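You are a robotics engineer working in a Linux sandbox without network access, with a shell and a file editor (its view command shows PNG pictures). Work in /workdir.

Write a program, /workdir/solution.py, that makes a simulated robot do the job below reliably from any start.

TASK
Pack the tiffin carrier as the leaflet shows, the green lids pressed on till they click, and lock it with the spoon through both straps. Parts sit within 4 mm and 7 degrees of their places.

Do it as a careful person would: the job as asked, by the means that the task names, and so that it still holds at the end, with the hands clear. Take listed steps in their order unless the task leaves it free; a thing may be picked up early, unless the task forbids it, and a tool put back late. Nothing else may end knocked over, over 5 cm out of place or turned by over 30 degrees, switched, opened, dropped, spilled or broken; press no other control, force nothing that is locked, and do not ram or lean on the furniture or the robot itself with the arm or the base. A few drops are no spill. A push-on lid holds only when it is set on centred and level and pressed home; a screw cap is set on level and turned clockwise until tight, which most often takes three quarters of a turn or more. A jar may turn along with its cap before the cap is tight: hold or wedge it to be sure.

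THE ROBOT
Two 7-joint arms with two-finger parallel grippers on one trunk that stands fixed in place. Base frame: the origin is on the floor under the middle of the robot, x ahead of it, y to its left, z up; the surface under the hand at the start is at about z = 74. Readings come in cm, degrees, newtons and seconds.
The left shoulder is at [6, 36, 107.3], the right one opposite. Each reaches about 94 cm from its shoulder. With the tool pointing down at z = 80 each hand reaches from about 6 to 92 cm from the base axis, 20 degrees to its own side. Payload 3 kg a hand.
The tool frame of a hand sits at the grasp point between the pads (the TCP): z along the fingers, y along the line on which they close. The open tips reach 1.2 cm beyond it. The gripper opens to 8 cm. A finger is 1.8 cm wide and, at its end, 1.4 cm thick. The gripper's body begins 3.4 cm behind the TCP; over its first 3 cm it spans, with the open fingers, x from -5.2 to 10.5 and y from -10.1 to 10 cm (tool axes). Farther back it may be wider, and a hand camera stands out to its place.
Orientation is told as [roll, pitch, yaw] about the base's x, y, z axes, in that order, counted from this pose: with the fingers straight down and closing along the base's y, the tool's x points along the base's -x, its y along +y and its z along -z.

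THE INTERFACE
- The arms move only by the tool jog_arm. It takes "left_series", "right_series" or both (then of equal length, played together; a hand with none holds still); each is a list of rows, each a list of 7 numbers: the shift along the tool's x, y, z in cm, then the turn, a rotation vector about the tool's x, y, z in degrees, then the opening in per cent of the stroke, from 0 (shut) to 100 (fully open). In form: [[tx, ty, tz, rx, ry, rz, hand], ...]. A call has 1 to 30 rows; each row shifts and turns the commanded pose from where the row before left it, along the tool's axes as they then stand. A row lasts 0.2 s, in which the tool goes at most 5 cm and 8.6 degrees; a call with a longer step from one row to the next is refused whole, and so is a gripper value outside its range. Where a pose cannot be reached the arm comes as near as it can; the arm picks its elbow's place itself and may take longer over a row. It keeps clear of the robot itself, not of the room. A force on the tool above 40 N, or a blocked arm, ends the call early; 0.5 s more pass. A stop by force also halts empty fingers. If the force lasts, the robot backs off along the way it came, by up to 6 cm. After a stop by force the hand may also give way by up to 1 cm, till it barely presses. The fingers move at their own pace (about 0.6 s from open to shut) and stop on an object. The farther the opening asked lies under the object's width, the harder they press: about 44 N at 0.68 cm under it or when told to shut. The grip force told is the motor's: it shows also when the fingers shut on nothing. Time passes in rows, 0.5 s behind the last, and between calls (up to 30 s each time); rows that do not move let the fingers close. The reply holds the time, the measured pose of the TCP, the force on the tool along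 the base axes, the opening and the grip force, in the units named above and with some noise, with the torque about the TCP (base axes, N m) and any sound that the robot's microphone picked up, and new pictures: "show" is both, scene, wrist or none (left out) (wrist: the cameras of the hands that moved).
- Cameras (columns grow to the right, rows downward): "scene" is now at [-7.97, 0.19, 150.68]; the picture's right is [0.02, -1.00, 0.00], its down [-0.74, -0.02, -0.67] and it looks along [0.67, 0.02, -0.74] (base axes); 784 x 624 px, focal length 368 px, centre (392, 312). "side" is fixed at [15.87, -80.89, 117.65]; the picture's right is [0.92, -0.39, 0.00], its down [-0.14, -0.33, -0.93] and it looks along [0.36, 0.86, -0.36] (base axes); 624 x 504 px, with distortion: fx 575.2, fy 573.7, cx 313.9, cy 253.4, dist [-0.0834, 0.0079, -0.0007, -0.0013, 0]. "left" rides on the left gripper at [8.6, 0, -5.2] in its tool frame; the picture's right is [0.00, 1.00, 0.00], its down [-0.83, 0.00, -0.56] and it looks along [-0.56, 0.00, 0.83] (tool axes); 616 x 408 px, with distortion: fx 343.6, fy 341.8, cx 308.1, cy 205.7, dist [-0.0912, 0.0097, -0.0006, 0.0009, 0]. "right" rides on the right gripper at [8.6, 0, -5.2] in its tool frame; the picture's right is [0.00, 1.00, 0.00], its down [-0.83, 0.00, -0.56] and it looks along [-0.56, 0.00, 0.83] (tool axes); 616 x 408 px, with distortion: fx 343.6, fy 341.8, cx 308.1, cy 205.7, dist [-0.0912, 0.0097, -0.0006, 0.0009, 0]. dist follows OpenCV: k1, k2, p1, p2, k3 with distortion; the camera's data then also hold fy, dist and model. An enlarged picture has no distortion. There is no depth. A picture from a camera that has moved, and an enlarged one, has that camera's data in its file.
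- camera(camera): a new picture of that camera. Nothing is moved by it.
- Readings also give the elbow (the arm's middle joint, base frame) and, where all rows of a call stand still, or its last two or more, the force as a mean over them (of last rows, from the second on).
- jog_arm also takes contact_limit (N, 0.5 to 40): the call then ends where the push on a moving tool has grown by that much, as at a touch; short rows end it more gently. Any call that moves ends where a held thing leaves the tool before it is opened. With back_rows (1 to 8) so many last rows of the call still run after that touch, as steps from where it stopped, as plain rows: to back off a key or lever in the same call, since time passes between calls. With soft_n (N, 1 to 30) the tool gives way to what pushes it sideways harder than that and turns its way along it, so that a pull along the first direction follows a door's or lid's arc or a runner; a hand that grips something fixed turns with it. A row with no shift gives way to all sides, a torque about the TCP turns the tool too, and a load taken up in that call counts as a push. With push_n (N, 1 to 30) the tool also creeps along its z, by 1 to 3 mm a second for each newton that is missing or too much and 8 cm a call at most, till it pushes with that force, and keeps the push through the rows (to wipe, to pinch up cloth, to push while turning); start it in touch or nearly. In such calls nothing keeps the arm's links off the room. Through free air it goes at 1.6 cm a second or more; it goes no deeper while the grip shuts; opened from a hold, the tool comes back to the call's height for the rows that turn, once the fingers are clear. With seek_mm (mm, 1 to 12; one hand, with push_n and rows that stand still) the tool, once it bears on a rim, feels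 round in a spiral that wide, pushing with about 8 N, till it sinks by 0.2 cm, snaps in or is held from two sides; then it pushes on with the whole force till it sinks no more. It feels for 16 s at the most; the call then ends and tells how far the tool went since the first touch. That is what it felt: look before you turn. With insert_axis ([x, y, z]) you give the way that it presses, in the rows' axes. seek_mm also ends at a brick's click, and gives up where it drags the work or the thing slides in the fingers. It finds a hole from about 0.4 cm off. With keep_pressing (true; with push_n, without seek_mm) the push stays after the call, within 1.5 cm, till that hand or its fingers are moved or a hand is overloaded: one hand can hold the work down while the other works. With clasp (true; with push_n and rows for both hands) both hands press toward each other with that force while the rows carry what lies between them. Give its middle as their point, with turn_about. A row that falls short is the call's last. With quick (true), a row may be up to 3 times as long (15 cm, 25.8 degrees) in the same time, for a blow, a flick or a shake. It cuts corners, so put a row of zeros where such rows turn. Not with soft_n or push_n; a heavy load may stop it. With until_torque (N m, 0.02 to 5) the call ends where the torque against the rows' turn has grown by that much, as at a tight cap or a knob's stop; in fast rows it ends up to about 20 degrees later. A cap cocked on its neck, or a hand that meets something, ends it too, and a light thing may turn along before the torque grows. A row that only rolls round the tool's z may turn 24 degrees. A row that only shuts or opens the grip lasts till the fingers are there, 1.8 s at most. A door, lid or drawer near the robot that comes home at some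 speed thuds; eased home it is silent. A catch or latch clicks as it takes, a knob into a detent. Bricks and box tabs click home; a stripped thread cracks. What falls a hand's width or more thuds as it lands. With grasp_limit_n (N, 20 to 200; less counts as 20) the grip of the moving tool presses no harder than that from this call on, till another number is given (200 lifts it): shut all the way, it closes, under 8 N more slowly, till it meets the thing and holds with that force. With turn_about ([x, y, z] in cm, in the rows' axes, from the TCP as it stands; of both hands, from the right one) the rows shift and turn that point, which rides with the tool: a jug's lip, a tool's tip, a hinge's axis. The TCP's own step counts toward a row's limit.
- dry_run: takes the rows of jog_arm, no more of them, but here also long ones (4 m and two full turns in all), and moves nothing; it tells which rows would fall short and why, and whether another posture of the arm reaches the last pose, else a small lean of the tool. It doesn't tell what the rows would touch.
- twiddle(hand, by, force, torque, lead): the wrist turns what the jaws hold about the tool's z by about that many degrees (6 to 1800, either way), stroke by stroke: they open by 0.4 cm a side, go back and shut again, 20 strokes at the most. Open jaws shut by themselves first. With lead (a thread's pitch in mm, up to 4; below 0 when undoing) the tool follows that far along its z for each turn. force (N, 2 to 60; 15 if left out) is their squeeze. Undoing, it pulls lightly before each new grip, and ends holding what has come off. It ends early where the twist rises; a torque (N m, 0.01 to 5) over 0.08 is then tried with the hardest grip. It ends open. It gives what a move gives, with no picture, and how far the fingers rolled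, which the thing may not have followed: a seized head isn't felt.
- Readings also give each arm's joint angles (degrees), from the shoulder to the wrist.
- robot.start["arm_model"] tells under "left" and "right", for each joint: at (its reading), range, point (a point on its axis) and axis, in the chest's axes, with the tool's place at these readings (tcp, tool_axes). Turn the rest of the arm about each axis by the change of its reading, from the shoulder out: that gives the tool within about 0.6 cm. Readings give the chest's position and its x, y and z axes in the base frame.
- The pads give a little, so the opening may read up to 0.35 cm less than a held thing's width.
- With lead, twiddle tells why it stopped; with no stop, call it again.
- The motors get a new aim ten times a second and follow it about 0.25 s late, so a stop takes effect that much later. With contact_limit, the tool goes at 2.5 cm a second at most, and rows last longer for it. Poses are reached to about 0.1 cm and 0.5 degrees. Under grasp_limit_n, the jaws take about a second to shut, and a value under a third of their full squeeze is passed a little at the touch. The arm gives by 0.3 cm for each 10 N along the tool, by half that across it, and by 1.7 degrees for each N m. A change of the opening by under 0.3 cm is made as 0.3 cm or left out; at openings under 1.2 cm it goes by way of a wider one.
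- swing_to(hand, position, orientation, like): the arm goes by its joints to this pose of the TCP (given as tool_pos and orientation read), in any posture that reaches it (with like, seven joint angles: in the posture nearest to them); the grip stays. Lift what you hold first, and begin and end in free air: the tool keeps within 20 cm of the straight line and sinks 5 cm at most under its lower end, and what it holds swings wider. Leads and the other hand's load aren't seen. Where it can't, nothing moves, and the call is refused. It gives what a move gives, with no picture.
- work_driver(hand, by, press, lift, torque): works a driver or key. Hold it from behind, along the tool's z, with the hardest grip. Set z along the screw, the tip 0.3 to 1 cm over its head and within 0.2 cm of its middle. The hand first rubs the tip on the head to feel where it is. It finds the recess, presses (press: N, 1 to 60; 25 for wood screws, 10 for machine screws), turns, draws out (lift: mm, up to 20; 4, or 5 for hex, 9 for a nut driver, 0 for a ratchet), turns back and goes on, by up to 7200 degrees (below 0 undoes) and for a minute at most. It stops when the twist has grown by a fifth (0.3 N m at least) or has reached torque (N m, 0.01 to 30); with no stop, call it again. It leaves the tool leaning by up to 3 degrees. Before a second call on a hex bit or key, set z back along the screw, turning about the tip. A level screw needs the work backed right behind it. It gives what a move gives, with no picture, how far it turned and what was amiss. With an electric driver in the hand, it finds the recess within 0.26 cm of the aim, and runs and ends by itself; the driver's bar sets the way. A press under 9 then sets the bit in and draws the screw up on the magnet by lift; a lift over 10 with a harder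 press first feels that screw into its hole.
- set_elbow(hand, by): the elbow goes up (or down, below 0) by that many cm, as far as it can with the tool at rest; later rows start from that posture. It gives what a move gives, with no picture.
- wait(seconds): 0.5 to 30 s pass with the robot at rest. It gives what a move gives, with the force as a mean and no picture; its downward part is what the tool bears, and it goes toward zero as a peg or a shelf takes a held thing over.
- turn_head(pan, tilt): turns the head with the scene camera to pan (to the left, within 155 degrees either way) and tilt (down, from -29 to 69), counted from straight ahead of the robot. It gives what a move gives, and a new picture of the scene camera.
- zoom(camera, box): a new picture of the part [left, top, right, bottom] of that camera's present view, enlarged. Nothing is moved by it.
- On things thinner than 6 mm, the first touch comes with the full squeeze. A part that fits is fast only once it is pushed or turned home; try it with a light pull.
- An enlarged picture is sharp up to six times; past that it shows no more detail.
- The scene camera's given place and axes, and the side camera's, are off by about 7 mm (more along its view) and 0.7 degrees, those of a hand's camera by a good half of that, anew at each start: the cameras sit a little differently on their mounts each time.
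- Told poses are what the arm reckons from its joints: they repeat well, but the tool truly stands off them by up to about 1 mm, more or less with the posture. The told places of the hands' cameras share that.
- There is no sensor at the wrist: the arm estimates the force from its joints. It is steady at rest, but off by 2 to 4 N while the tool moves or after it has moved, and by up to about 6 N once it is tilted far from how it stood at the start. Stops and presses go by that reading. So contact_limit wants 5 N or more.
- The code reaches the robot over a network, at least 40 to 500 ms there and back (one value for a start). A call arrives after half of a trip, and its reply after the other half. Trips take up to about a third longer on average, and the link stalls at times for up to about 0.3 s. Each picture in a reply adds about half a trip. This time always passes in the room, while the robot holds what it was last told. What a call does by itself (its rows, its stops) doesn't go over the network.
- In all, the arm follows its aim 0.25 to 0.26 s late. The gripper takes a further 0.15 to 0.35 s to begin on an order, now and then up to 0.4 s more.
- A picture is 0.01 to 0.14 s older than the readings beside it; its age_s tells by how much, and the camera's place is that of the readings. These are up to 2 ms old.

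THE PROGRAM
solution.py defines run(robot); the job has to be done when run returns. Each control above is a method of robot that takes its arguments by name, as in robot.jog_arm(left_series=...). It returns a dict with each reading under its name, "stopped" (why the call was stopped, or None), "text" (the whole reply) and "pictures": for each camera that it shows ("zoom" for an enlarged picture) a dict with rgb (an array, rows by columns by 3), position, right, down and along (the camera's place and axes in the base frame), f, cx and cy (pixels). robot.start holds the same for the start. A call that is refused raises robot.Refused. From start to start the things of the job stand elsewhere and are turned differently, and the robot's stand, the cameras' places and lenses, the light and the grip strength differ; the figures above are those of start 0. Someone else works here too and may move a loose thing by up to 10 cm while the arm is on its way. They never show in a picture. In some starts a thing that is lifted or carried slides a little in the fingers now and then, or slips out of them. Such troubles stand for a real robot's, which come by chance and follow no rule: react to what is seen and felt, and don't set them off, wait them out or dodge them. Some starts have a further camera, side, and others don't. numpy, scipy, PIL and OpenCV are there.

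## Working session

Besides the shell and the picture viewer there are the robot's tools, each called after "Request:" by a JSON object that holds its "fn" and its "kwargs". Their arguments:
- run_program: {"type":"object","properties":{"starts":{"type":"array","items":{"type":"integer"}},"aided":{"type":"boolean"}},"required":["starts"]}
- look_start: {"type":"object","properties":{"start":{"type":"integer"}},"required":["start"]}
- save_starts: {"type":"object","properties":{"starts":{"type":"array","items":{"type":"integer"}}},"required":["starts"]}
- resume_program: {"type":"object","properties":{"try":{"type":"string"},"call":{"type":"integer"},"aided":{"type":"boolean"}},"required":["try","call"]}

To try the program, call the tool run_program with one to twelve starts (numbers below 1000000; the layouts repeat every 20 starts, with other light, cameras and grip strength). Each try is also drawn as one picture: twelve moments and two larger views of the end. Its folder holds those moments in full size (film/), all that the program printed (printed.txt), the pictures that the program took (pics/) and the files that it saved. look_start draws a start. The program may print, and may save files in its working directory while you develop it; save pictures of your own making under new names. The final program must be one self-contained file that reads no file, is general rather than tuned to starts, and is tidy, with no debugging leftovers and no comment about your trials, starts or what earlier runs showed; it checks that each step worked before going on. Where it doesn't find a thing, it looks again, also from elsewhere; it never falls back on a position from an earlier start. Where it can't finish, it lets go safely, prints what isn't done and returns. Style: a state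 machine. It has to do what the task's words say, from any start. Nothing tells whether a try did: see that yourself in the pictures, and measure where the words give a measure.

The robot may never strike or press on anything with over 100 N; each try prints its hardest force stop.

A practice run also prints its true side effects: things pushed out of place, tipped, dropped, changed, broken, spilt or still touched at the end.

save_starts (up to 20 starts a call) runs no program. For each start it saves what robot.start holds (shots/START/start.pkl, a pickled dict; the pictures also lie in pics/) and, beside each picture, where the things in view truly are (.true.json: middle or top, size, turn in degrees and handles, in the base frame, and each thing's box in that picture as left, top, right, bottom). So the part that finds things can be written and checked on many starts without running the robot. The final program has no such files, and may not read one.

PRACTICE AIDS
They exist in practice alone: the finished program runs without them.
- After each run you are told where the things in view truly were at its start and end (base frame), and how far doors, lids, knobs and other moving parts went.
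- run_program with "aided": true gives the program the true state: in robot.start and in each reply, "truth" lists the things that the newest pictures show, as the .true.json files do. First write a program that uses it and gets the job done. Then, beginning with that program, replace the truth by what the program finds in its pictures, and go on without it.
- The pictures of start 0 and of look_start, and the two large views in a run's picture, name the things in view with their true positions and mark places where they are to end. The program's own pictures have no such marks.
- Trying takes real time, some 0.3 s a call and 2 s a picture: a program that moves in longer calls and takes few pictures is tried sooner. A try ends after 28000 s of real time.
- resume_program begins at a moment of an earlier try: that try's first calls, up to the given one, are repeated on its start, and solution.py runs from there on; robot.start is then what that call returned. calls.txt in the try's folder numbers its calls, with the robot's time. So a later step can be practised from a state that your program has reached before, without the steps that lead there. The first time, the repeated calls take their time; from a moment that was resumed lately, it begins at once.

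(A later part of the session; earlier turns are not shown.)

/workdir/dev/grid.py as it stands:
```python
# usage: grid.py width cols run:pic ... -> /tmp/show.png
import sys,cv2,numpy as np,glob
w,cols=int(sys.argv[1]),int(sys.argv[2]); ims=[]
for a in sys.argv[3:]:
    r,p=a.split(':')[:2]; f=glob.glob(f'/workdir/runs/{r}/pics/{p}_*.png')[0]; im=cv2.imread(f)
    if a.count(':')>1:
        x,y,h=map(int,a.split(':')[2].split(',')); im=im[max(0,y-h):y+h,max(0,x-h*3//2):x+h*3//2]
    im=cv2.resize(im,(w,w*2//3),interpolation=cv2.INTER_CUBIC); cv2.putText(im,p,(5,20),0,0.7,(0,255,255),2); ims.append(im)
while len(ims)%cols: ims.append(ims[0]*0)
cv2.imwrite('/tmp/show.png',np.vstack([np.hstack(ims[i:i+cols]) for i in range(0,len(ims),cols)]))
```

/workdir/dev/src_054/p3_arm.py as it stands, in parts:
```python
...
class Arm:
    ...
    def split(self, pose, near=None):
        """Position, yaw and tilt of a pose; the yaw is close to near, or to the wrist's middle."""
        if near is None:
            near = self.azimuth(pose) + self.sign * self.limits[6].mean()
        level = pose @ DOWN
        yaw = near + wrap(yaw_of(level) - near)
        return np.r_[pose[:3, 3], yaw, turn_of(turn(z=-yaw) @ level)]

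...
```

View /tmp/ends.png

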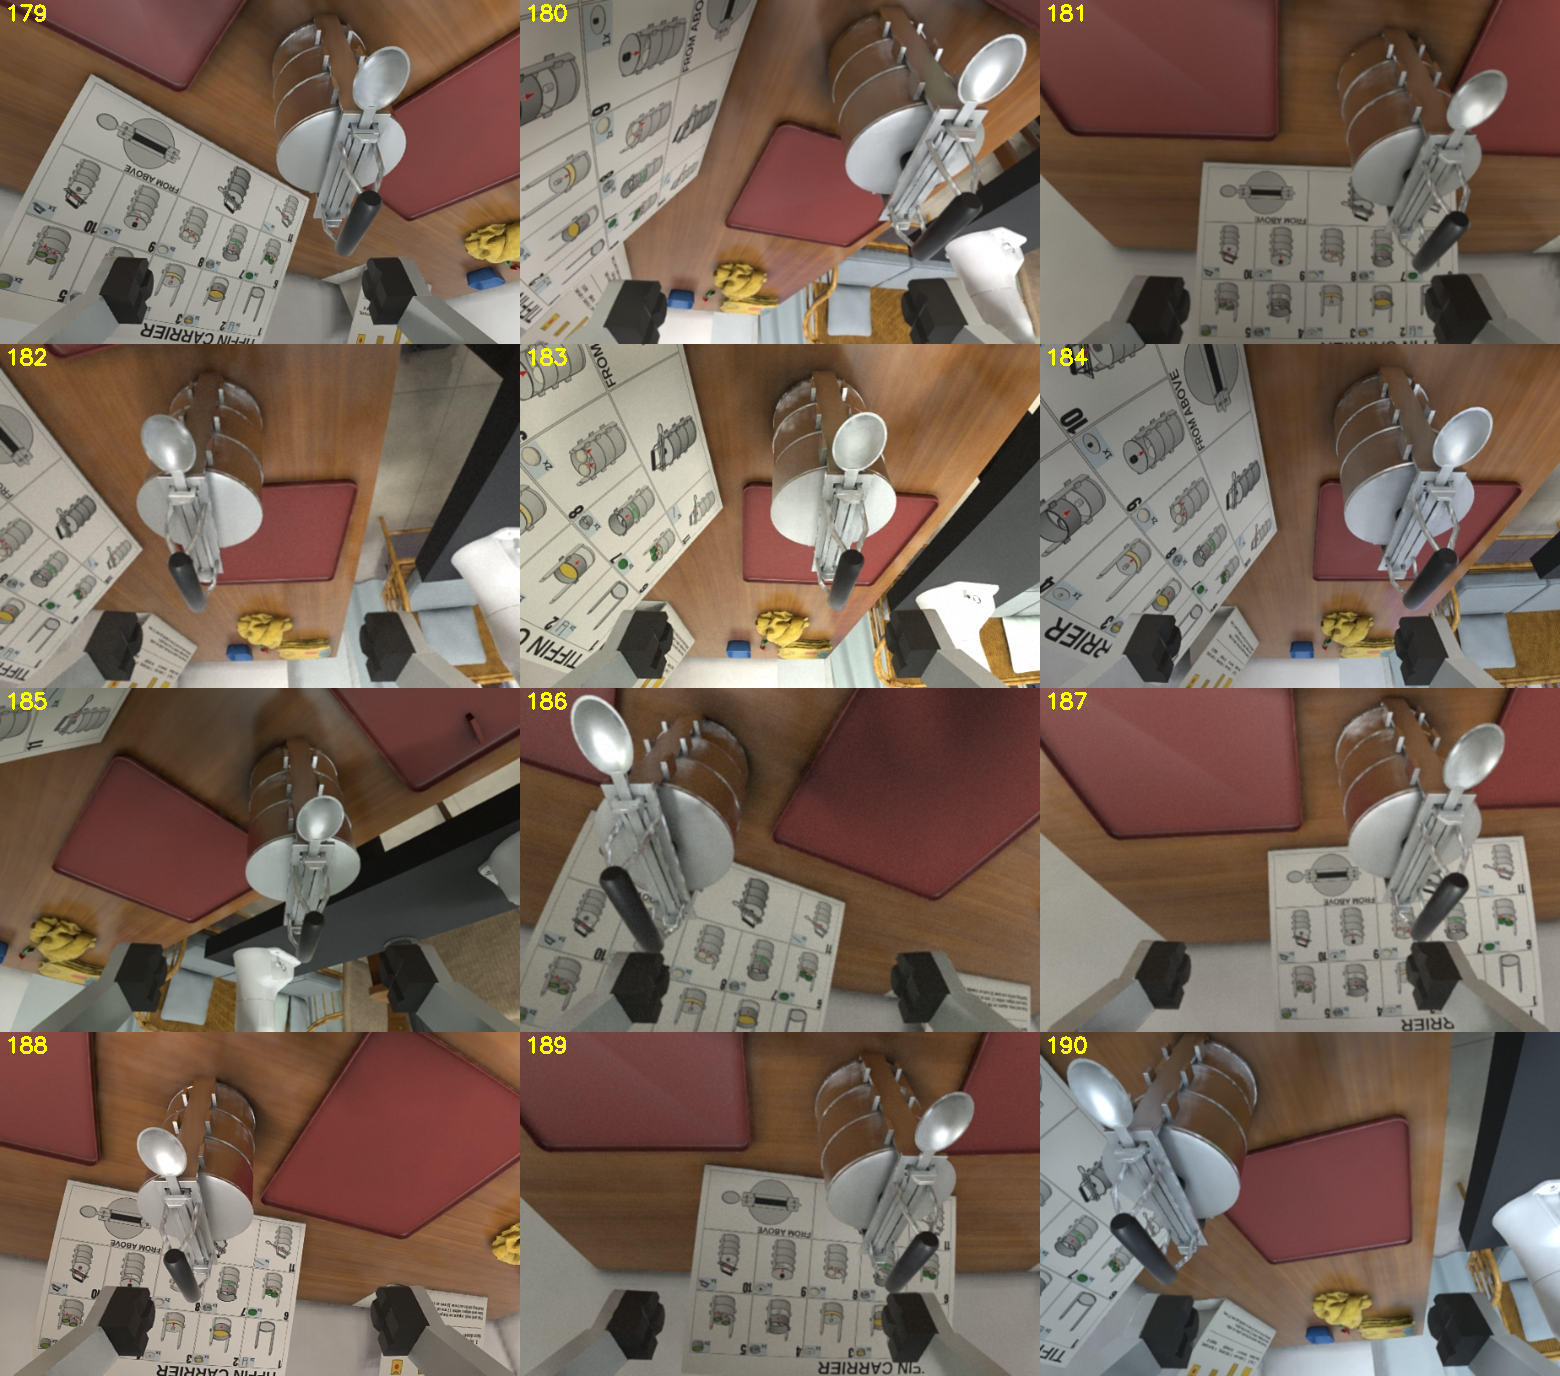

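View /tmp/leaf.png

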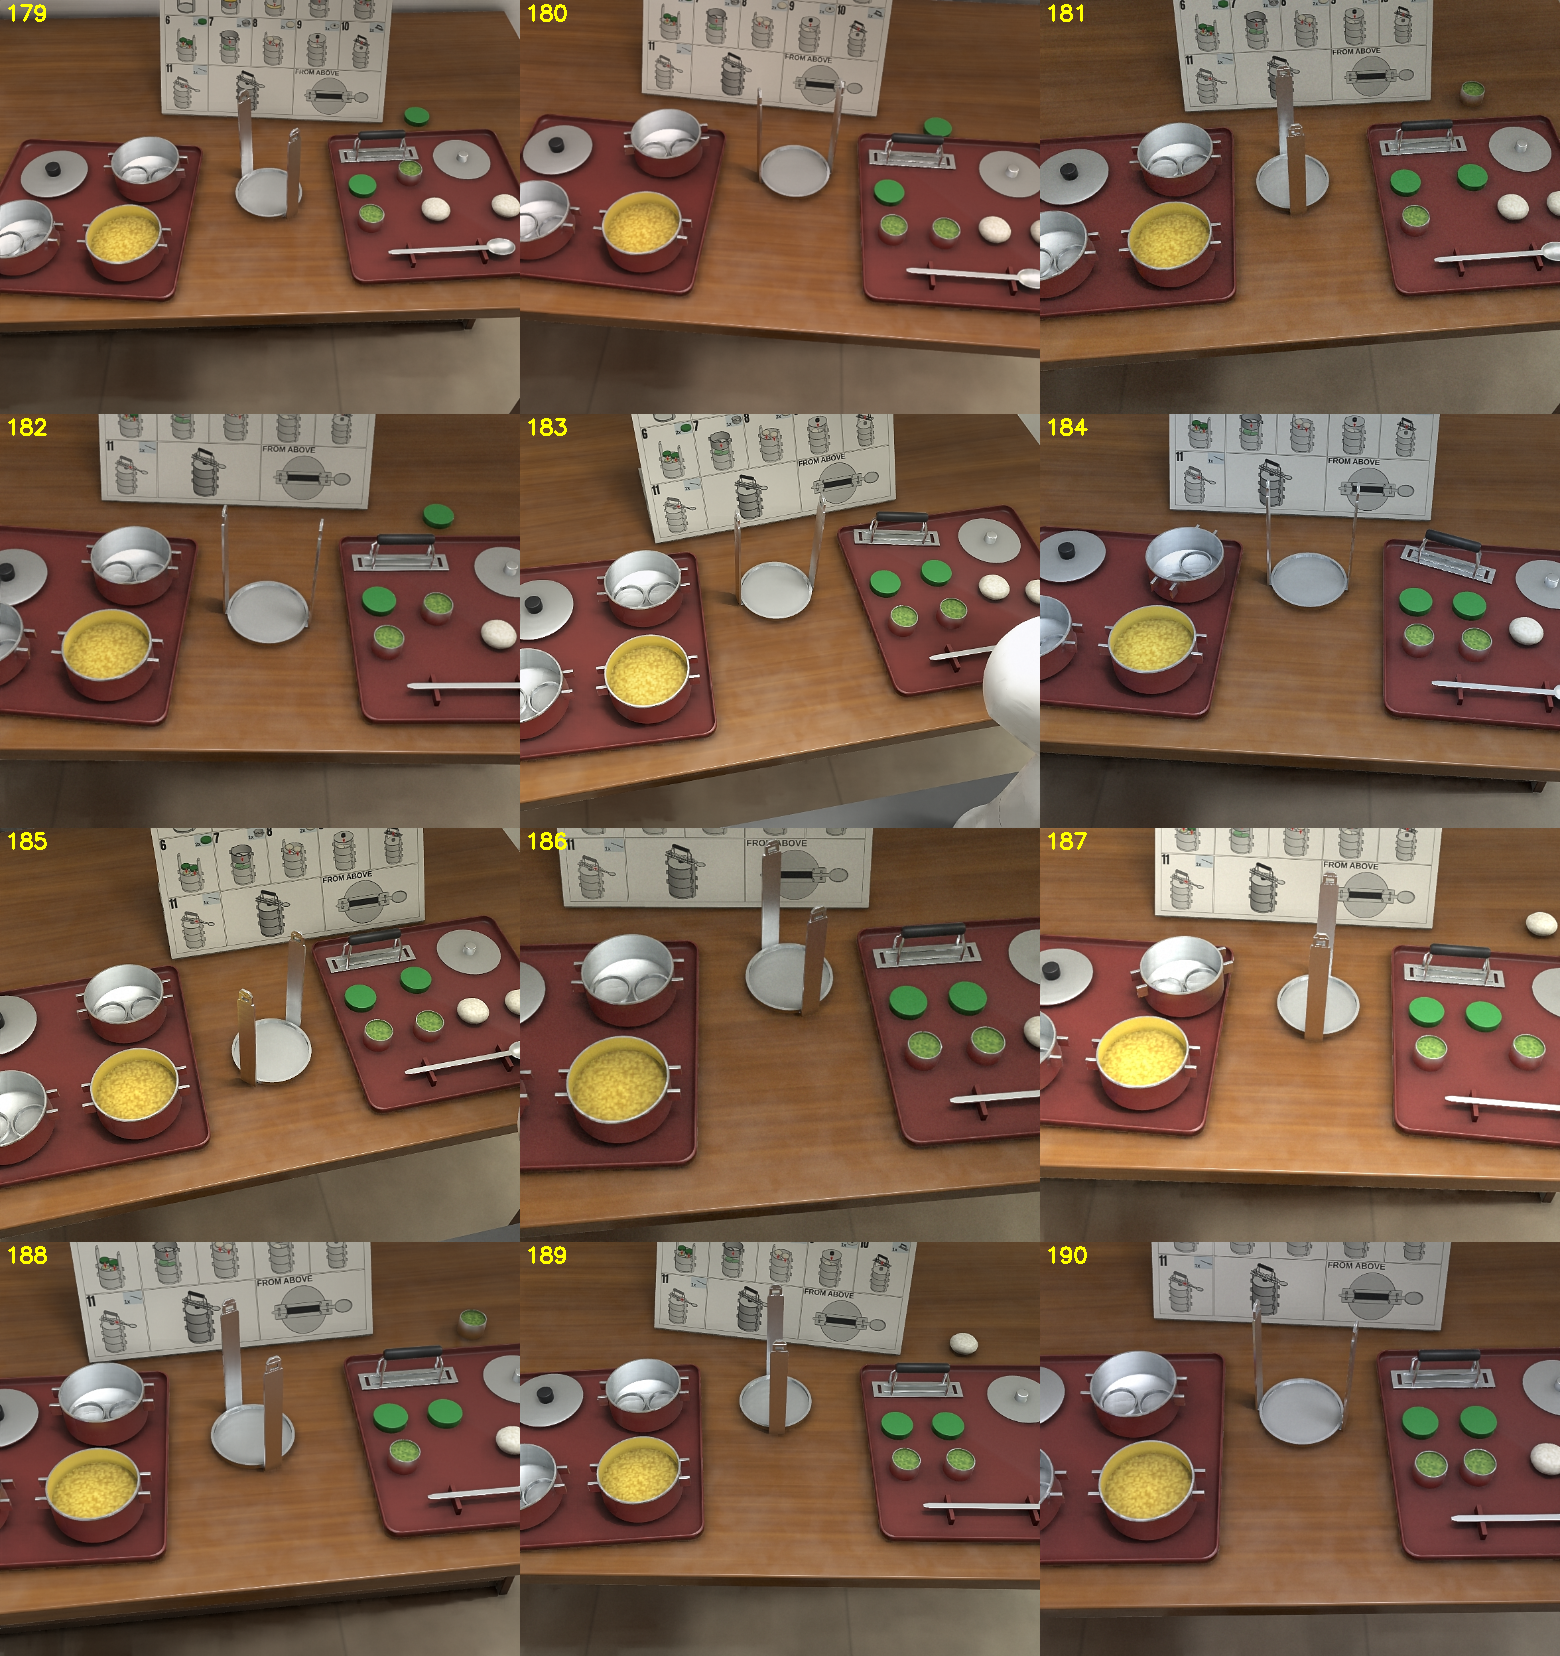

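Request:
{"fn": "run_program", "kwargs": {"starts": [191,192,193,194,195,196,197,198,199,200,201,202]}}

```text
start 191: the program ran to its end; ended at 1283 s after 645 calls; force stops 0; side effects: none; picture: runs/057_start191/film.png
truly, at the start (base frame, cm): tiffin carrier frame middle [62.7, -3.0, 83.3], turned -162.0 degrees; rice tin middle [47.0, 14.1, 77.0], turned -90.0 degrees; small inner plate middle [65.4, -39.3, 75.2], turned -150.0 degrees; empty tiffin tin middle [47.0, 30.5, 77.0], turned -90.0 degrees; empty tiffin tin middle [62.6, 14.1, 77.0], turned -90.0 degrees; tiffin lid middle [60.4, 32.9, 75.6], turned -2.0 degrees; tiffin handle middle [65.8, -23.9, 77.3], turned -90.0 degrees; long locking spoon middle [43.3, -30.8, 75.7], turned -90.0 degrees; chutney pot middle [50.3, -19.7, 75.7], turned -90.0 degrees; small white idli middle [50.3, -35.1, 75.5], turned 11.0 degrees; chutney pot middle [50.3, -27.2, 75.7], turned -90.0 degrees; small white idli middle [51.8, -42.2, 75.5], turned -90.0 degrees; green pot lid middle [58.1, -19.7, 74.9], turned -90.0 degrees; green pot lid middle [58.1, -27.2, 74.9], turned -90.0 degrees; lunch tray middle [54.8, -30.7, 74.9], turned -90.0 degrees; tin tray middle [54.8, 22.3, 74.7], turned -90.0 degrees
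truly, at the end (base frame, cm): tiffin carrier frame middle [62.7, -3.0, 83.3], turned -164.0 degrees; rice tin middle [62.7, -3.0, 77.0], turned -164.0 degrees; small inner plate middle [62.9, -2.9, 78.0], turned -72.0 degrees; empty tiffin tin middle [62.7, -3.0, 86.2], turned 17.0 degrees; empty tiffin tin middle [62.7, -3.0, 81.6], turned 16.0 degrees; tiffin lid middle [62.7, -3.1, 89.4], turned -45.0 degrees; tiffin handle middle [62.6, -3.0, 93.7], turned -163.0 degrees; long locking spoon middle [60.7, -3.6, 91.1], turned -163.0 degrees; chutney pot middle [65.1, -2.4, 80.9], turned 5.0 degrees; small white idli middle [65.2, -2.2, 85.3], turned 147.0 degrees; chutney pot middle [60.3, -3.7, 80.9], turned -39.0 degrees; small white idli middle [60.3, -3.7, 85.3], turned -164.0 degrees; green pot lid middle [65.1, -2.4, 82.2], turned 109.0 degrees; green pot lid middle [60.4, -3.7, 82.3], turned 122.0 degrees; yellow t-shirt middle [60.4, 71.7, 76.8], its own corners (two of the hem, then the upper outer ends) [[58.1, 66.6, 74.1], [52.6, 76.8, 74.2], [52.2, 76.1, 74.2], [65.1, 69.3, 74.1]], the middle of its top edge [66.2, 76.5, 74.5], 19% lying open
The handle did not go home.
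The handle did not go home.
The handle did not go home.
The carrier is packed and locked.

start 192: the program ran to its end; ended at 1067 s after 607 calls; force stops 0; side effects: none; picture: runs/057_start192/film.png
truly, at the start (base frame, cm): tiffin carrier frame middle [54.8, -10.1, 83.3], turned 99.0 degrees; rice tin middle [44.3, 9.4, 77.0], turned -95.0 degrees; small inner plate middle [64.0, -44.5, 75.2], turned -90.0 degrees; empty tiffin tin middle [45.8, 25.8, 77.0], turned -95.0 degrees; empty tiffin tin middle [59.9, 8.1, 77.0], turned -95.0 degrees; tiffin lid middle [63.6, 26.3, 75.6], turned 141.0 degrees; tiffin handle middle [65.8, -28.9, 77.3], turned -90.0 degrees; long locking spoon middle [43.3, -35.8, 75.7], turned -90.0 degrees; chutney pot middle [50.3, -24.7, 75.7], turned -90.0 degrees; small white idli middle [51.8, -39.7, 75.5], turned -90.0 degrees; chutney pot middle [50.3, -32.2, 75.7], turned -90.0 degrees; small white idli middle [51.8, -47.2, 75.5], turned -90.0 degrees; green pot lid middle [58.1, -24.7, 74.9], turned -90.0 degrees; green pot lid middle [58.1, -32.2, 74.9], turned -90.0 degrees; tin tray middle [52.8, 16.9, 74.7], turned -95.0 degrees; tiffin leaflet middle [85.9, -5.2, 87.3], turned -94.0 degrees
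truly, at the end (base frame, cm): tiffin carrier frame middle [54.8, -10.1, 83.3], turned 99.0 degrees; rice tin middle [54.8, -10.0, 77.0], turned -81.0 degrees; small inner plate middle [54.9, -9.9, 78.0], turned 115.0 degrees; empty tiffin tin middle [54.9, -10.0, 86.2], turned -81.0 degrees; empty tiffin tin middle [54.9, -9.9, 81.6], turned -81.0 degrees; tiffin lid middle [55.0, -10.0, 89.4], turned 46.0 degrees; tiffin handle middle [54.9, -10.1, 93.7], turned -80.0 degrees; long locking spoon middle [55.2, -12.1, 91.1], turned -81.0 degrees; chutney pot middle [55.3, -12.4, 80.9], turned 84.0 degrees; small white idli middle [54.5, -7.4, 85.3], turned 128.0 degrees; chutney pot middle [54.3, -7.5, 80.9], turned -111.0 degrees; small white idli middle [55.3, -12.4, 85.3], turned -81.0 degrees; green pot lid middle [54.4, -7.5, 82.3], turned -126.0 degrees; green pot lid middle [55.3, -12.4, 82.3], turned 128.0 degrees; yellow t-shirt middle [60.4, 66.7, 76.8], its own corners (two of the hem, then the upper outer ends) [[58.1, 61.6, 74.1], [52.6, 71.8, 74.2], [52.2, 71.1, 74.2], [65.1, 64.3, 74.1]], the middle of its top edge [66.2, 71.5, 74.5], 19% lying open
The carrier is packed and locked.

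start 193: the program ran to its end; ended at 1243 s after 636 calls; force stops 0; side effects: none; picture: runs/057_start193/film.png
truly, at the start (base frame, cm): tiffin carrier frame middle [53.3, -12.0, 83.3], turned -96.0 degrees; rice tin middle [42.9, 4.5, 77.0], turned -90.0 degrees; small inner plate middle [59.0, -44.5, 75.2], turned -90.0 degrees; empty tiffin tin middle [43.0, 20.9, 77.0], turned -90.0 degrees; empty tiffin tin middle [58.5, 4.4, 77.0], turned -90.0 degrees; tiffin lid middle [58.6, 20.8, 75.6], turned -90.0 degrees; tiffin handle middle [60.8, -28.9, 77.3], turned -90.0 degrees; long locking spoon middle [38.3, -35.8, 75.7], turned -90.0 degrees; chutney pot middle [45.3, -24.7, 75.7], turned -90.0 degrees; small white idli middle [49.3, -39.9, 75.5], turned -50.0 degrees; chutney pot middle [72.2, -37.4, 75.3], turned -97.0 degrees; small white idli middle [46.8, -47.2, 75.5], turned -90.0 degrees; green pot lid middle [53.1, -24.7, 74.9], turned -90.0 degrees; green pot lid middle [55.0, -32.4, 74.9], turned 76.0 degrees; lunch tray middle [49.8, -35.7, 74.9], turned -90.0 degrees; tin tray middle [50.7, 12.7, 74.7], turned -90.0 degrees
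truly, at the end (base frame, cm): tiffin carrier frame middle [53.3, -12.0, 83.3], turned -97.0 degrees; rice tin middle [53.4, -12.1, 77.0], turned -97.0 degrees; small inner plate middle [53.4, -12.1, 78.0], turned -67.0 degrees; empty tiffin tin middle [53.4, -11.9, 86.2], turned -96.0 degrees; empty tiffin tin middle [53.3, -12.0, 81.6], turned -97.0 degrees; tiffin lid middle [53.4, -12.0, 89.4], turned 138.0 degrees; tiffin handle middle [53.3, -12.0, 93.7], turned -97.0 degrees; long locking spoon middle [53.1, -14.1, 91.1], turned -97.0 degrees; chutney pot middle [52.9, -14.5, 80.9], turned 67.0 degrees; small white idli middle [53.7, -9.4, 85.3], turned 167.0 degrees; chutney pot middle [53.5, -9.5, 80.9], turned -90.0 degrees; small white idli middle [53.1, -14.5, 85.3], turned -100.0 degrees; green pot lid middle [52.9, -14.4, 82.3], turned 45.0 degrees; green pot lid middle [53.5, -9.5, 82.2], turned 161.0 degrees; yellow t-shirt middle [55.4, 66.7, 76.8], its own corners (two of the hem, then the upper outer ends) [[53.1, 61.6, 74.1], [47.6, 71.8, 74.2], [47.2, 71.1, 74.2], [60.1, 64.3, 74.1]], the middle of its top edge [61.2, 71.5, 74.5], 19% lying open
The idli slipped out of the hand.
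The carrier is packed and locked.

start 194: the program ran to its end; ended at 1012 s after 567 calls; force stops 0; side effects: none; picture: runs/057_start194/film.png
truly, at the start (base frame, cm): tiffin carrier frame middle [68.2, -14.7, 83.3], turned 71.0 degrees; rice tin middle [52.5, 5.2, 77.0], turned -93.0 degrees; small inner plate middle [69.0, -49.5, 75.2], turned -90.0 degrees; empty tiffin tin middle [53.2, 21.6, 77.0], turned -93.0 degrees; empty tiffin tin middle [66.2, 2.2, 77.0], turned 85.0 degrees; tiffin lid middle [71.1, 20.4, 75.6], turned 135.0 degrees; tiffin handle middle [70.8, -33.9, 77.3], turned -90.0 degrees; long locking spoon middle [48.3, -40.8, 75.7], turned -90.0 degrees; chutney pot middle [55.3, -29.7, 75.7], turned -90.0 degrees; small white idli middle [80.9, -48.6, 75.1], turned -67.0 degrees; chutney pot middle [56.7, -40.3, 75.7], turned 115.0 degrees; small white idli middle [56.8, -52.2, 75.5], turned -90.0 degrees; green pot lid middle [63.1, -29.7, 74.9], turned -90.0 degrees; green pot lid middle [63.1, -37.2, 74.9], turned -90.0 degrees; tin tray middle [60.7, 13.1, 74.7], turned -93.0 degrees; lunch tray middle [59.8, -40.7, 74.9], turned -90.0 degrees
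truly, at the end (base frame, cm): tiffin carrier frame middle [68.3, -14.7, 83.3], turned 69.0 degrees; rice tin middle [68.3, -14.7, 77.0], turned -111.0 degrees; small inner plate middle [68.4, -14.5, 78.0], turned 100.0 degrees; empty tiffin tin middle [68.3, -14.7, 86.2], turned -111.0 degrees; empty tiffin tin middle [68.3, -14.7, 81.6], turned 70.0 degrees; tiffin lid middle [68.3, -14.7, 89.4], turned -66.0 degrees; tiffin handle middle [68.3, -14.7, 93.7], turned -111.0 degrees; long locking spoon middle [67.5, -16.8, 91.1], turned -111.0 degrees; chutney pot middle [69.0, -12.4, 80.9], turned -95.0 degrees; small white idli middle [69.2, -12.3, 85.3], turned 18.0 degrees; chutney pot middle [67.5, -17.1, 80.9], turned 170.0 degrees; small white idli middle [67.5, -17.2, 85.3], turned -111.0 degrees; green pot lid middle [67.5, -17.1, 82.3], turned 26.0 degrees; green pot lid middle [69.0, -12.4, 82.2], turned -81.0 degrees
The carrier is packed and locked.

start 195: the program ran to its end; ended at 1168 s after 584 calls; force stops 0; side effects: none; picture: runs/057_start195/film.png
truly, at the start (base frame, cm): tiffin carrier frame middle [57.4, -3.3, 83.3], turned -62.0 degrees; rice tin middle [45.1, 19.6, 77.0], turned -98.0 degrees; small inner plate middle [64.0, -39.5, 75.2], turned -90.0 degrees; empty tiffin tin middle [47.4, 35.8, 77.0], turned -98.0 degrees; empty tiffin tin middle [60.5, 17.4, 77.0], turned -98.0 degrees; tiffin lid middle [62.8, 33.6, 75.6], turned -98.0 degrees; tiffin handle middle [65.8, -23.9, 77.3], turned -90.0 degrees; long locking spoon middle [43.3, -30.8, 75.7], turned -90.0 degrees; chutney pot middle [50.3, -19.7, 75.7], turned -90.0 degrees; small white idli middle [73.5, -36.2, 75.1], turned 5.0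 degrees; chutney pot middle [50.3, -27.2, 75.7], turned -90.0 degrees; small white idli middle [51.8, -42.2, 75.5], turned -90.0 degrees; green pot lid middle [58.1, -19.7, 74.9], turned -90.0 degrees; green pot lid middle [60.0, -29.5, 74.9], turned 85.0 degrees; lunch tray middle [54.8, -30.7, 74.9], turned -90.0 degrees; tin tray middle [53.9, 26.6, 74.7], turned -98.0 degrees
truly, at the end (base frame, cm): tiffin carrier frame middle [57.5, -3.3, 83.3], turned -61.0 degrees; rice tin middle [57.5, -3.3, 77.0], turned -61.0 degrees; small inner plate middle [57.5, -3.2, 78.0], turned -32.0 degrees; empty tiffin tin middle [57.4, -3.2, 86.2], turned 119.0 degrees; empty tiffin tin middle [57.4, -3.2, 81.6], turned -61.0 degrees; tiffin lid middle [57.4, -3.3, 89.4], turned -144.0 degrees; tiffin handle middle [57.5, -3.3, 93.7], turned 119.0 degrees; long locking spoon middle [58.6, -5.0, 91.1], turned -61.0 degrees; chutney pot middle [58.5, -5.5, 80.9], turned 15.0 degrees; small white idli middle [56.2, -1.0, 85.3], turned -57.0 degrees; chutney pot middle [56.1, -0.9, 80.9], turned -77.0 degrees; small white idli middle [58.6, -5.5, 85.3], turned -62.0 degrees; green pot lid middle [56.1, -0.9, 82.2], turned 103.0 degrees; green pot lid middle [58.5, -5.5, 82.2], turned 22.0 degrees; yellow t-shirt middle [60.4, 71.7, 76.8], its own corners (two of the hem, then the upper outer ends) [[58.1, 66.6, 74.1], [52.6, 76.8, 74.2], [52.2, 76.1, 74.2], [65.1, 69.3, 74.1]], the middle of its top edge [66.2, 76.5, 74.5], 19% lying open
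The carrier is packed and locked.

start 196: the program ran to its end; ended at 1046 s after 585 calls; force stops 0; side effects: none; picture: runs/057_start196/film.png
truly, at the start (base frame, cm): tiffin carrier frame middle [45.3, -1.3, 83.3], turned -86.0 degrees; rice tin middle [35.2, 19.5, 77.0], turned -98.0 degrees; small inner plate middle [54.0, -34.5, 75.2], turned -90.0 degrees; empty tiffin tin middle [37.6, 35.8, 77.0], turned -98.0 degrees; empty tiffin tin middle [53.0, 16.5, 77.0], turned 69.0 degrees; tiffin lid middle [53.1, 33.5, 75.6], turned -98.0 degrees; tiffin handle middle [55.8, -18.9, 77.3], turned -90.0 degrees; long locking spoon middle [33.3, -25.8, 75.7], turned -90.0 degrees; chutney pot middle [40.3, -14.7, 75.7], turned -90.0 degrees; small white idli middle [41.8, -29.7, 75.5], turned -90.0 degrees; chutney pot middle [63.7, -33.7, 75.3], turned -25.0 degrees; small white idli middle [41.8, -37.2, 75.5], turned -90.0 degrees; green pot lid middle [48.1, -14.7, 74.9], turned -90.0 degrees; green pot lid middle [48.1, -22.2, 74.9], turned -90.0 degrees; lunch tray middle [44.8, -25.7, 74.9], turned -90.0 degrees; tin tray middle [44.1, 26.5, 74.7], turned -98.0 degrees
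truly, at the end (base frame, cm): tiffin carrier frame middle [45.3, -1.3, 83.3], turned -86.0 degrees; rice tin middle [45.4, -1.3, 77.0], turned -86.0 degrees; small inner plate middle [45.4, -1.3, 78.0], turned -56.0 degrees; empty tiffin tin middle [45.4, -1.3, 86.2], turned -86.0 degrees; empty tiffin tin middle [45.4, -1.3, 81.6], turned 94.0 degrees; tiffin lid middle [45.3, -1.3, 89.4], turned 144.0 degrees; tiffin handle middle [45.3, -1.4, 93.7], turned -86.0 degrees; long locking spoon middle [45.5, -3.4, 91.1], turned -86.0 degrees; chutney pot middle [45.5, -3.9, 80.9], turned 49.0 degrees; small white idli middle [45.3, 1.4, 85.3], turned 65.0 degrees; chutney pot middle [45.1, 1.3, 80.9], turned 81.0 degrees; small white idli middle [45.6, -3.8, 85.3], turned -86.0 degrees; green pot lid middle [45.1, 1.3, 82.2], turned -131.0 degrees; green pot lid middle [45.5, -3.9, 82.3], turned -175.0 degrees; yellow t-shirt middle [50.4, 76.7, 76.8], its own corners (two of the hem, then the upper outer ends) [[48.1, 71.6, 74.1], [42.6, 81.8, 74.2], [42.2, 81.1, 74.2], [55.1, 74.3, 74.1]], the middle of its top edge [56.2, 81.5, 74.5], 19% lying open
The tiffin lid slipped out of the hand.
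The carrier is packed and locked.

start 197: the program ran to its end; ended at 1235 s after 602 calls; force stops 1, the hardest at 42 N; side effects: none; picture: runs/057_start197/film.png
truly, at the start (base frame, cm): tiffin carrier frame middle [52.6, -11.7, 83.3], turned 4.0 degrees; rice tin middle [40.7, 5.1, 77.0], turned -89.0 degrees; small inner plate middle [57.5, -44.3, 75.2], turned -114.0 degrees; empty tiffin tin middle [40.5, 21.5, 77.0], turned -89.0 degrees; empty tiffin tin middle [56.3, 5.3, 77.0], turned -89.0 degrees; tiffin lid middle [56.1, 21.7, 75.6], turned -89.0 degrees; tiffin handle middle [60.8, -28.9, 77.3], turned -90.0 degrees; long locking spoon middle [38.3, -35.8, 75.7], turned -90.0 degrees; chutney pot middle [45.3, -24.7, 75.7], turned -90.0 degrees; small white idli middle [46.8, -39.7, 75.5], turned -90.0 degrees; chutney pot middle [45.3, -32.2, 75.7], turned -90.0 degrees; small white idli middle [46.8, -47.2, 75.5], turned -90.0 degrees; green pot lid middle [53.1, -24.7, 74.9], turned -90.0 degrees; green pot lid middle [72.2, -39.4, 74.5], turned -143.0 degrees; lunch tray middle [49.8, -35.7, 74.9], turned -90.0 degrees; tin tray middle [48.4, 13.4, 74.7], turned -89.0 degrees
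truly, at the end (base frame, cm): tiffin carrier frame middle [52.7, -11.6, 83.3], turned 5.0 degrees; rice tin middle [52.7, -11.5, 77.0], turned -175.0 degrees; small inner plate middle [52.6, -11.7, 78.0], turned -6.0 degrees; empty tiffin tin middle [52.7, -11.5, 86.2], turned 5.0 degrees; empty tiffin tin middle [52.7, -11.5, 81.6], turned 5.0 degrees; tiffin lid middle [52.8, -11.5, 89.4], turned -99.0 degrees; tiffin handle middle [52.7, -11.6, 93.7], turned -175.0 degrees; long locking spoon middle [50.6, -11.8, 91.1], turned -175.0 degrees; chutney pot middle [50.2, -11.6, 80.9], turned 170.0 degrees; small white idli middle [55.1, -11.4, 85.3], turned 34.0 degrees; chutney pot middle [55.3, -11.1, 80.9], turned 124.0 degrees; small white idli middle [50.0, -11.7, 85.3], turned 4.0 degrees; green pot lid middle [50.2, -11.6, 82.2], turned -32.0 degrees; green pot lid middle [55.3, -11.1, 82.2], turned 130.0 degrees; yellow t-shirt middle [55.4, 66.7, 76.8], its own corners (two of the hem, then the upper outer ends) [[53.1, 61.6, 74.1], [47.6, 71.8, 74.2], [47.2, 71.1, 74.2], [60.1, 64.3, 74.1]], the middle of its top edge [61.2, 71.5, 74.5], 19% lying open
The tiffin lid slipped out of the hand.
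The carrier is packed and locked.

start 198: the program ran to its end; ended at 1234 s after 596 calls; force stops 0; side effects: none; picture: runs/057_start198/film.png
truly, at the start (base frame, cm): tiffin carrier frame middle [67.6, -8.5, 83.3], turned 8.0 degrees; rice tin middle [51.8, 8.9, 77.0], turned -90.0 degrees; small inner plate middle [69.0, -44.5, 75.2], turned -90.0 degrees; empty tiffin tin middle [51.9, 25.3, 77.0], turned -90.0 degrees; empty tiffin tin middle [67.4, 8.7, 77.0], turned -90.0 degrees; tiffin lid middle [65.2, 25.3, 75.6], turned 94.0 degrees; tiffin handle middle [70.8, -28.9, 77.3], turned -90.0 degrees; long locking spoon middle [48.3, -35.8, 75.7], turned -90.0 degrees; chutney pot middle [55.3, -24.7, 75.7], turned -90.0 degrees; small white idli middle [56.8, -39.7, 75.5], turned -90.0 degrees; chutney pot middle [55.3, -32.2, 75.7], turned -90.0 degrees; small white idli middle [56.8, -47.2, 75.5], turned -90.0 degrees; green pot lid middle [63.1, -24.7, 74.9], turned -90.0 degrees; green pot lid middle [63.1, -32.2, 74.9], turned -90.0 degrees; tin tray middle [59.6, 17.0, 74.7], turned -90.0 degrees; lunch tray middle [59.8, -35.7, 74.9], turned -90.0 degrees
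truly, at the end (base frame, cm): tiffin carrier frame middle [67.6, -8.5, 83.3], turned 7.0 degrees; rice tin middle [67.7, -8.5, 77.0], turned -173.0 degrees; small inner plate middle [67.7, -8.5, 78.0], turned -67.0 degrees; empty tiffin tin middle [67.5, -8.4, 86.2], turned 8.0 degrees; empty tiffin tin middle [67.6, -8.5, 81.6], turned -173.0 degrees; tiffin lid middle [67.5, -8.4, 89.4], turned -33.0 degrees; tiffin handle middle [67.6, -8.5, 93.7], turned -172.0 degrees; long locking spoon middle [65.5, -8.7, 91.1], turned -172.0 degrees; chutney pot middle [70.0, -8.2, 80.9], turned 174.0 degrees; small white idli middle [70.0, -8.1, 85.3], turned 36.0 degrees; chutney pot middle [64.9, -8.8, 80.9], turned -54.0 degrees; small white idli middle [65.0, -8.8, 85.3], turned -173.0 degrees; green pot lid middle [64.9, -8.8, 82.2], turned 171.0 degrees; green pot lid middle [70.0, -8.2, 82.2], turned -53.0 degrees
The carrier is packed and locked.

start 199: the program ran to its end; ended at 1394 s after 701 calls; force stops 0; side effects: none; picture: runs/057_start199/film.png
truly, at the start (base frame, cm): tiffin carrier frame middle [61.8, -2.5, 83.3], turned -142.0 degrees; rice tin middle [50.0, 19.2, 77.0], turned -95.0 degrees; small inner plate middle [68.8, -36.9, 75.2], turned 174.0 degrees; empty tiffin tin middle [51.5, 35.6, 77.0], turned -95.0 degrees; empty tiffin tin middle [65.5, 17.8, 77.0], turned -95.0 degrees; tiffin lid middle [67.1, 34.1, 75.6], turned -95.0 degrees; tiffin handle middle [70.4, -22.3, 77.3], turned -88.0 degrees; long locking spoon middle [48.1, -29.9, 75.7], turned -88.0 degrees; chutney pot middle [54.8, -18.6, 75.7], turned -88.0 degrees; small white idli middle [56.6, -29.4, 75.5], turned 59.0 degrees; chutney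 pot middle [64.6, -26.6, 75.7], turned -15.0 degrees; small white idli middle [56.9, -41.0, 75.5], turned -88.0 degrees; green pot lid middle [62.5, -18.3, 74.9], turned -88.0 degrees; green pot lid middle [80.6, -31.2, 74.5], turned 18.0 degrees; tin tray middle [58.5, 26.7, 74.7], turned -95.0 degrees; lunch tray middle [59.6, -29.4, 74.9], turned -88.0 degrees
truly, at the end (base frame, cm): tiffin carrier frame middle [63.8, -0.9, 83.3], turned -142.0 degrees; rice tin middle [63.9, -0.9, 77.0], turned 37.0 degrees; small inner plate middle [64.0, -0.7, 78.0], turned 150.0 degrees; empty tiffin tin middle [63.8, -0.9, 86.2], turned -142.0 degrees; empty tiffin tin middle [63.9, -0.8, 81.6], turned 38.0 degrees; tiffin lid middle [63.9, -0.9, 89.4], turned 105.0 degrees; tiffin handle middle [63.9, -0.9, 93.7], turned -143.0 degrees; long locking spoon middle [62.1, -2.1, 91.1], turned -143.0 degrees; chutney pot middle [65.8, 0.7, 80.9], turned -152.0 degrees; small white idli middle [65.8, 0.7, 85.3], turned -99.0 degrees; chutney pot middle [61.9, -2.4, 80.9], turned 11.0 degrees; small white idli middle [61.8, -2.3, 85.3], turned -141.0 degrees; green pot lid middle [65.8, 0.7, 82.2], turned 24.0 degrees; green pot lid middle [61.9, -2.4, 82.2], turned -122.0 degrees
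The spoon did not go home.
The spoon did not go home.
The spoon did not go home.
The carrier is packed and locked.

start 200: the program ran to its end; ended at 1336 s after 696 calls; force stops 0; side effects: none; picture: runs/057_start200/film.png
truly, at the start (base frame, cm): tiffin carrier frame middle [61.7, 0.0, 83.3], turned 105.0 degrees; rice tin middle [46.0, 21.1, 77.0], turned -93.0 degrees; small inner plate middle [64.0, -34.5, 75.2], turned -90.0 degrees; empty tiffin tin middle [46.8, 37.5, 77.0], turned -93.0 degrees; empty tiffin tin middle [63.9, 20.8, 77.0], turned -77.0 degrees; tiffin lid middle [62.9, 39.1, 75.6], turned -175.0 degrees; tiffin handle middle [65.8, -18.9, 77.3], turned -90.0 degrees; long locking spoon middle [43.3, -25.8, 75.7], turned -90.0 degrees; chutney pot middle [50.3, -14.7, 75.7], turned -90.0 degrees; small white idli middle [51.8, -29.7, 75.5], turned -90.0 degrees; chutney pot middle [50.3, -22.2, 75.7], turned -90.0 degrees; small white idli middle [51.8, -37.2, 75.5], turned -90.0 degrees; green pot lid middle [58.1, -14.7, 74.9], turned -90.0 degrees; green pot lid middle [73.5, -23.9, 74.5], turned -95.0 degrees; tin tray middle [54.2, 28.9, 74.7], turned -93.0 degrees; lunch tray middle [54.8, -25.7, 74.9], turned -90.0 degrees
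truly, at the end (base frame, cm): tiffin carrier frame middle [62.1, -1.6, 83.3], turned 105.0 degrees; rice tin middle [62.1, -1.5, 77.0], turned -75.0 degrees; small inner plate middle [62.1, -1.5, 78.0], turned -44.0 degrees; empty tiffin tin middle [62.2, -1.6, 86.2], turned -75.0 degrees; empty tiffin tin middle [62.1, -1.6, 81.6], turned -74.0 degrees; tiffin lid middle [62.1, -1.6, 89.4], turned 157.0 degrees; tiffin handle middle [62.2, -1.6, 93.7], turned -75.0 degrees; long locking spoon middle [61.6, 0.5, 91.1], turned 105.0 degrees; chutney pot middle [61.3, 0.9, 80.9], turned 122.0 degrees; small white idli middle [61.5, 0.7, 85.3], turned 136.0 degrees; chutney pot middle [62.7, -4.1, 80.9], turned 90.0 degrees; small white idli middle [62.8, -4.0, 85.3], turned -75.0 degrees; green pot lid middle [61.3, 0.9, 82.3], turned -128.0 degrees; green pot lid middle [62.7, -4.1, 82.2], turned 10.0 degrees; yellow t-shirt middle [60.4, 76.7, 76.8], its own corners (two of the hem, then the upper outer ends) [[58.1, 71.6, 74.1], [52.6, 81.8, 74.2], [52.2, 81.1, 74.2], [65.1, 74.3, 74.1]], the middle of its top edge [66.2, 81.5, 74.5], 19% lying open
The chutney pot slipped out of the hand.
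The chutney pot slipped out of the hand.
The spoon did not go home.
The carrier is packed and locked.

start 201: the program ran to its end; ended at 1048 s after 561 calls; force stops 0; side effects: none; picture: runs/057_start201/film.png
truly, at the start (base frame, cm): tiffin carrier frame middle [55.1, -2.6, 83.3], turned -175.0 degrees; rice tin middle [43.0, 14.4, 77.0], turned -89.0 degrees; small inner plate middle [59.0, -39.5, 75.2], turned -90.0 degrees; empty tiffin tin middle [42.7, 30.8, 77.0], turned -89.0 degrees; empty tiffin tin middle [58.6, 14.7, 77.0], turned -89.0 degrees; tiffin lid middle [58.3, 31.1, 75.6], turned -89.0 degrees; tiffin handle middle [60.8, -23.9, 77.3], turned -90.0 degrees; long locking spoon middle [38.3, -30.8, 75.7], turned -90.0 degrees; chutney pot middle [45.3, -19.7, 75.7], turned -90.0 degrees; small white idli middle [46.8, -34.7, 75.5], turned -90.0 degrees; chutney pot middle [71.6, -34.5, 75.3], turned 140.0 degrees; small white idli middle [46.8, -42.2, 75.5], turned -90.0 degrees; green pot lid middle [53.1, -19.7, 74.9], turned -90.0 degrees; green pot lid middle [53.4, -30.2, 74.9], turned -113.0 degrees; tin tray middle [50.7, 22.8, 74.7], turned -89.0 degrees; lunch tray middle [49.8, -30.7, 74.9], turned -90.0 degrees
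truly, at the end (base frame, cm): tiffin carrier frame middle [55.2, -2.5, 83.3], turned -174.0 degrees; rice tin middle [55.2, -2.5, 77.0], turned 6.0 degrees; small inner plate middle [55.2, -2.4, 78.0], turned -143.0 degrees; empty tiffin tin middle [55.2, -2.4, 86.2], turned 6.0 degrees; empty tiffin tin middle [55.3, -2.4, 81.6], turned -175.0 degrees; tiffin lid middle [55.1, -2.5, 89.4], turned 97.0 degrees; tiffin handle middle [55.1, -2.4, 93.7], turned -174.0 degrees; long locking spoon middle [53.0, -2.6, 91.1], turned -174.0 degrees; chutney pot middle [52.6, -2.6, 80.9], turned 171.0 degrees; small white idli middle [52.6, -2.6, 85.3], turned -144.0 degrees; chutney pot middle [57.8, -2.3, 80.9], turned 40.0 degrees; small white idli middle [57.7, -2.1, 85.3], turned -174.0 degrees; green pot lid middle [57.8, -2.3, 82.3], turned -11.0 degrees; green pot lid middle [52.6, -2.6, 82.2], turned 74.0 degrees; yellow t-shirt middle [55.4, 71.7, 76.8], its own corners (two of the hem, then the upper outer ends) [[53.1, 66.6, 74.1], [47.6, 76.8, 74.2], [47.2, 76.1, 74.2], [60.1, 69.3, 74.1]], the middle of its top edge [61.2, 76.5, 74.5], 19% lying open
The carrier is packed and locked.

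start 202: the program ran to its end; ended at 1340 s after 593 calls; force stops 0; side effects: none; picture: runs/057_start202/film.png
truly, at the start (base frame, cm): tiffin carrier frame middle [54.8, -4.2, 83.3], turned 79.0 degrees; rice tin middle [45.5, 16.1, 77.0], turned -95.0 degrees; small inner plate middle [63.0, -39.3, 75.2], turned -89.0 degrees; empty tiffin tin middle [46.9, 32.4, 77.0], turned -95.0 degrees; empty tiffin tin middle [61.0, 14.7, 77.0], turned -95.0 degrees; tiffin lid middle [60.5, 32.8, 75.6], turned 98.0 degrees; tiffin handle middle [64.5, -23.7, 77.3], turned -89.0 degrees; long locking spoon middle [42.2, -31.0, 75.7], turned -89.0 degrees; chutney pot middle [49.0, -19.7, 75.7], turned -89.0 degrees; small white idli middle [50.7, -34.7, 75.5], turned -89.0 degrees; chutney pot middle [54.8, -27.1, 75.7], turned 32.0 degrees; small white idli middle [50.9, -42.2, 75.5], turned -89.0 degrees; green pot lid middle [56.8, -19.6, 74.9], turned -89.0 degrees; green pot lid middle [74.8, -31.0, 74.5], turned 60.0 degrees; lunch tray middle [53.7, -30.7, 74.9], turned -89.0 degrees; tin tray middle [53.9, 23.6, 74.7], turned -95.0 degrees
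truly, at the end (base frame, cm): tiffin carrier frame middle [55.0, -4.0, 83.3], turned 78.0 degrees; rice tin middle [55.0, -4.0, 77.0], turned -102.0 degrees; small inner plate middle [54.9, -4.0, 78.0], turned -71.0 degrees; empty tiffin tin middle [55.0, -4.0, 86.2], turned -102.0 degrees; empty tiffin tin middle [55.1, -4.0, 81.6], turned -102.0 degrees; tiffin lid middle [54.9, -4.1, 89.4], turned -49.0 degrees; tiffin handle middle [54.9, -4.1, 93.7], turned -102.0 degrees; long locking spoon middle [54.4, -6.2, 91.1], turned -102.0 degrees; chutney pot middle [54.5, -6.4, 80.9], turned 63.0 degrees; small white idli middle [55.5, -1.6, 85.3], turned 49.0 degrees; chutney pot middle [55.5, -1.5, 80.9], turned -99.0 degrees; small white idli middle [54.5, -6.5, 85.3], turned -101.0 degrees; green pot lid middle [54.5, -6.4, 82.3], turned 34.0 degrees; green pot lid middle [55.5, -1.5, 82.2], turned 153.0 degrees; yellow t-shirt middle [60.4, 71.7, 76.8], its own corners (two of the hem, then the upper outer ends) [[58.1, 66.6, 74.1], [52.6, 76.8, 74.2], [52.2, 76.1, 74.2], [65.1, 69.3, 74.1]], the middle of its top edge [66.2, 76.5, 74.5], 19% lying open
The carrier is packed and locked.
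```

```bash
cd /workdir; cat runs/057_start199/printed.txt | cut -c1-200; for s in 199 200; do echo $s; ls runs/057_start$s/pics/*.png | sed 's/.*\///;s/.png//' | sort -n | tail -48 | tr '\n' ' '; echo; done; cat dev/pp.py; grep -v "jog_arm$\|camera$\|zoom$\|swing_to$" runs/057_start197/calls.txt | head
```

```text
The spoon did not go home.
The spoon did not go home.
The spoon did not go home.
The carrier is packed and locked.
199
548_right 554_right 562_right 564_right 569_left 572_left 582_left 588_left 601_left 603_left 607_right 610_right 620_right 626_right 638_right 640_right 643_right 646_right 654_right 662_zoom 664_zoom 668_zoom 670_right 673_zoom 675_zoom 680_zoom 682_zoom 688_zoom 690_right 696_zoom 698_zoom 704_zoom 708_zoom 710_right 712_right 714_right 716_right 718_right 723_zoom 725_zoom 731_zoom 733_zoom 739_zoom 742_zoom 750_right 752_right 755_left 757_left 
200
478_right 488_right 494_right 505_right 507_right 510_right 513_right 532_right 538_right 544_right 553_right 555_right 558_right 561_right 574_right 581_right 587_right 595_right 597_right 602_left 605_left 624_right 627_right 638_right 644_right 656_right 658_right 661_right 665_right 675_right 681_right 690_right 692_right 695_left 699_left 709_left 713_zoom 715_zoom 720_zoom 722_left 726_zoom 729_zoom 732_zoom 734_zoom 740_zoom 743_zoom 751_right 753_right 
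# usage: pp.py width cols run:pNN ... (program picture numbers as in log.txt) -> /tmp/show.png
import sys,glob,os,subprocess
args=[]
for a in sys.argv[3:]:
    r,p,*rest=a.split(':')
    fs=[f for f in sorted(glob.glob(f'/workdir/runs/{r}/pics/*.png'),key=lambda f:int(os.path.basename(f).split('_')[0])) if not os.path.basename(f).startswith('000_')]
    args.append(':'.join([r,os.path.basename(fs[int(p)-1]).split('_')[0],*rest]))
subprocess.run(['python3','/workdir/dev/grid.py',*sys.argv[1:3],*args],check=True)
572 1167.2 s set_elbow
```

```bash
cd /workdir && python3 - <<'E'
import cv2,numpy as np
def mont(items,out,cols=4,w=460):
    t=[]
    for r,n in items:
        im=cv2.imread(f'runs/{r}/pics/{n}.png'); im=cv2.resize(im,(w,int(w*408/616))); cv2.putText(im,r[-3:]+' '+n,(5,18),0,0.55,(0,255,255),2); t.append(im)
    while len(t)%cols: t.append(t[0]*0)
    cv2.imwrite(out,np.vstack([np.hstack(t[i:i+cols]) for i in range(0,len(t),cols)]))
r='057_start199'
mont([(r,n) for n in '662_zoom 664_zoom 668_zoom 673_zoom 675_zoom 680_zoom 682_zoom 688_zoom 696_zoom 698_zoom 704_zoom 708_zoom 731_zoom 733_zoom 739_zoom 742_zoom'.split()],'/tmp/a.png')
E
```

```text
(no output)
```

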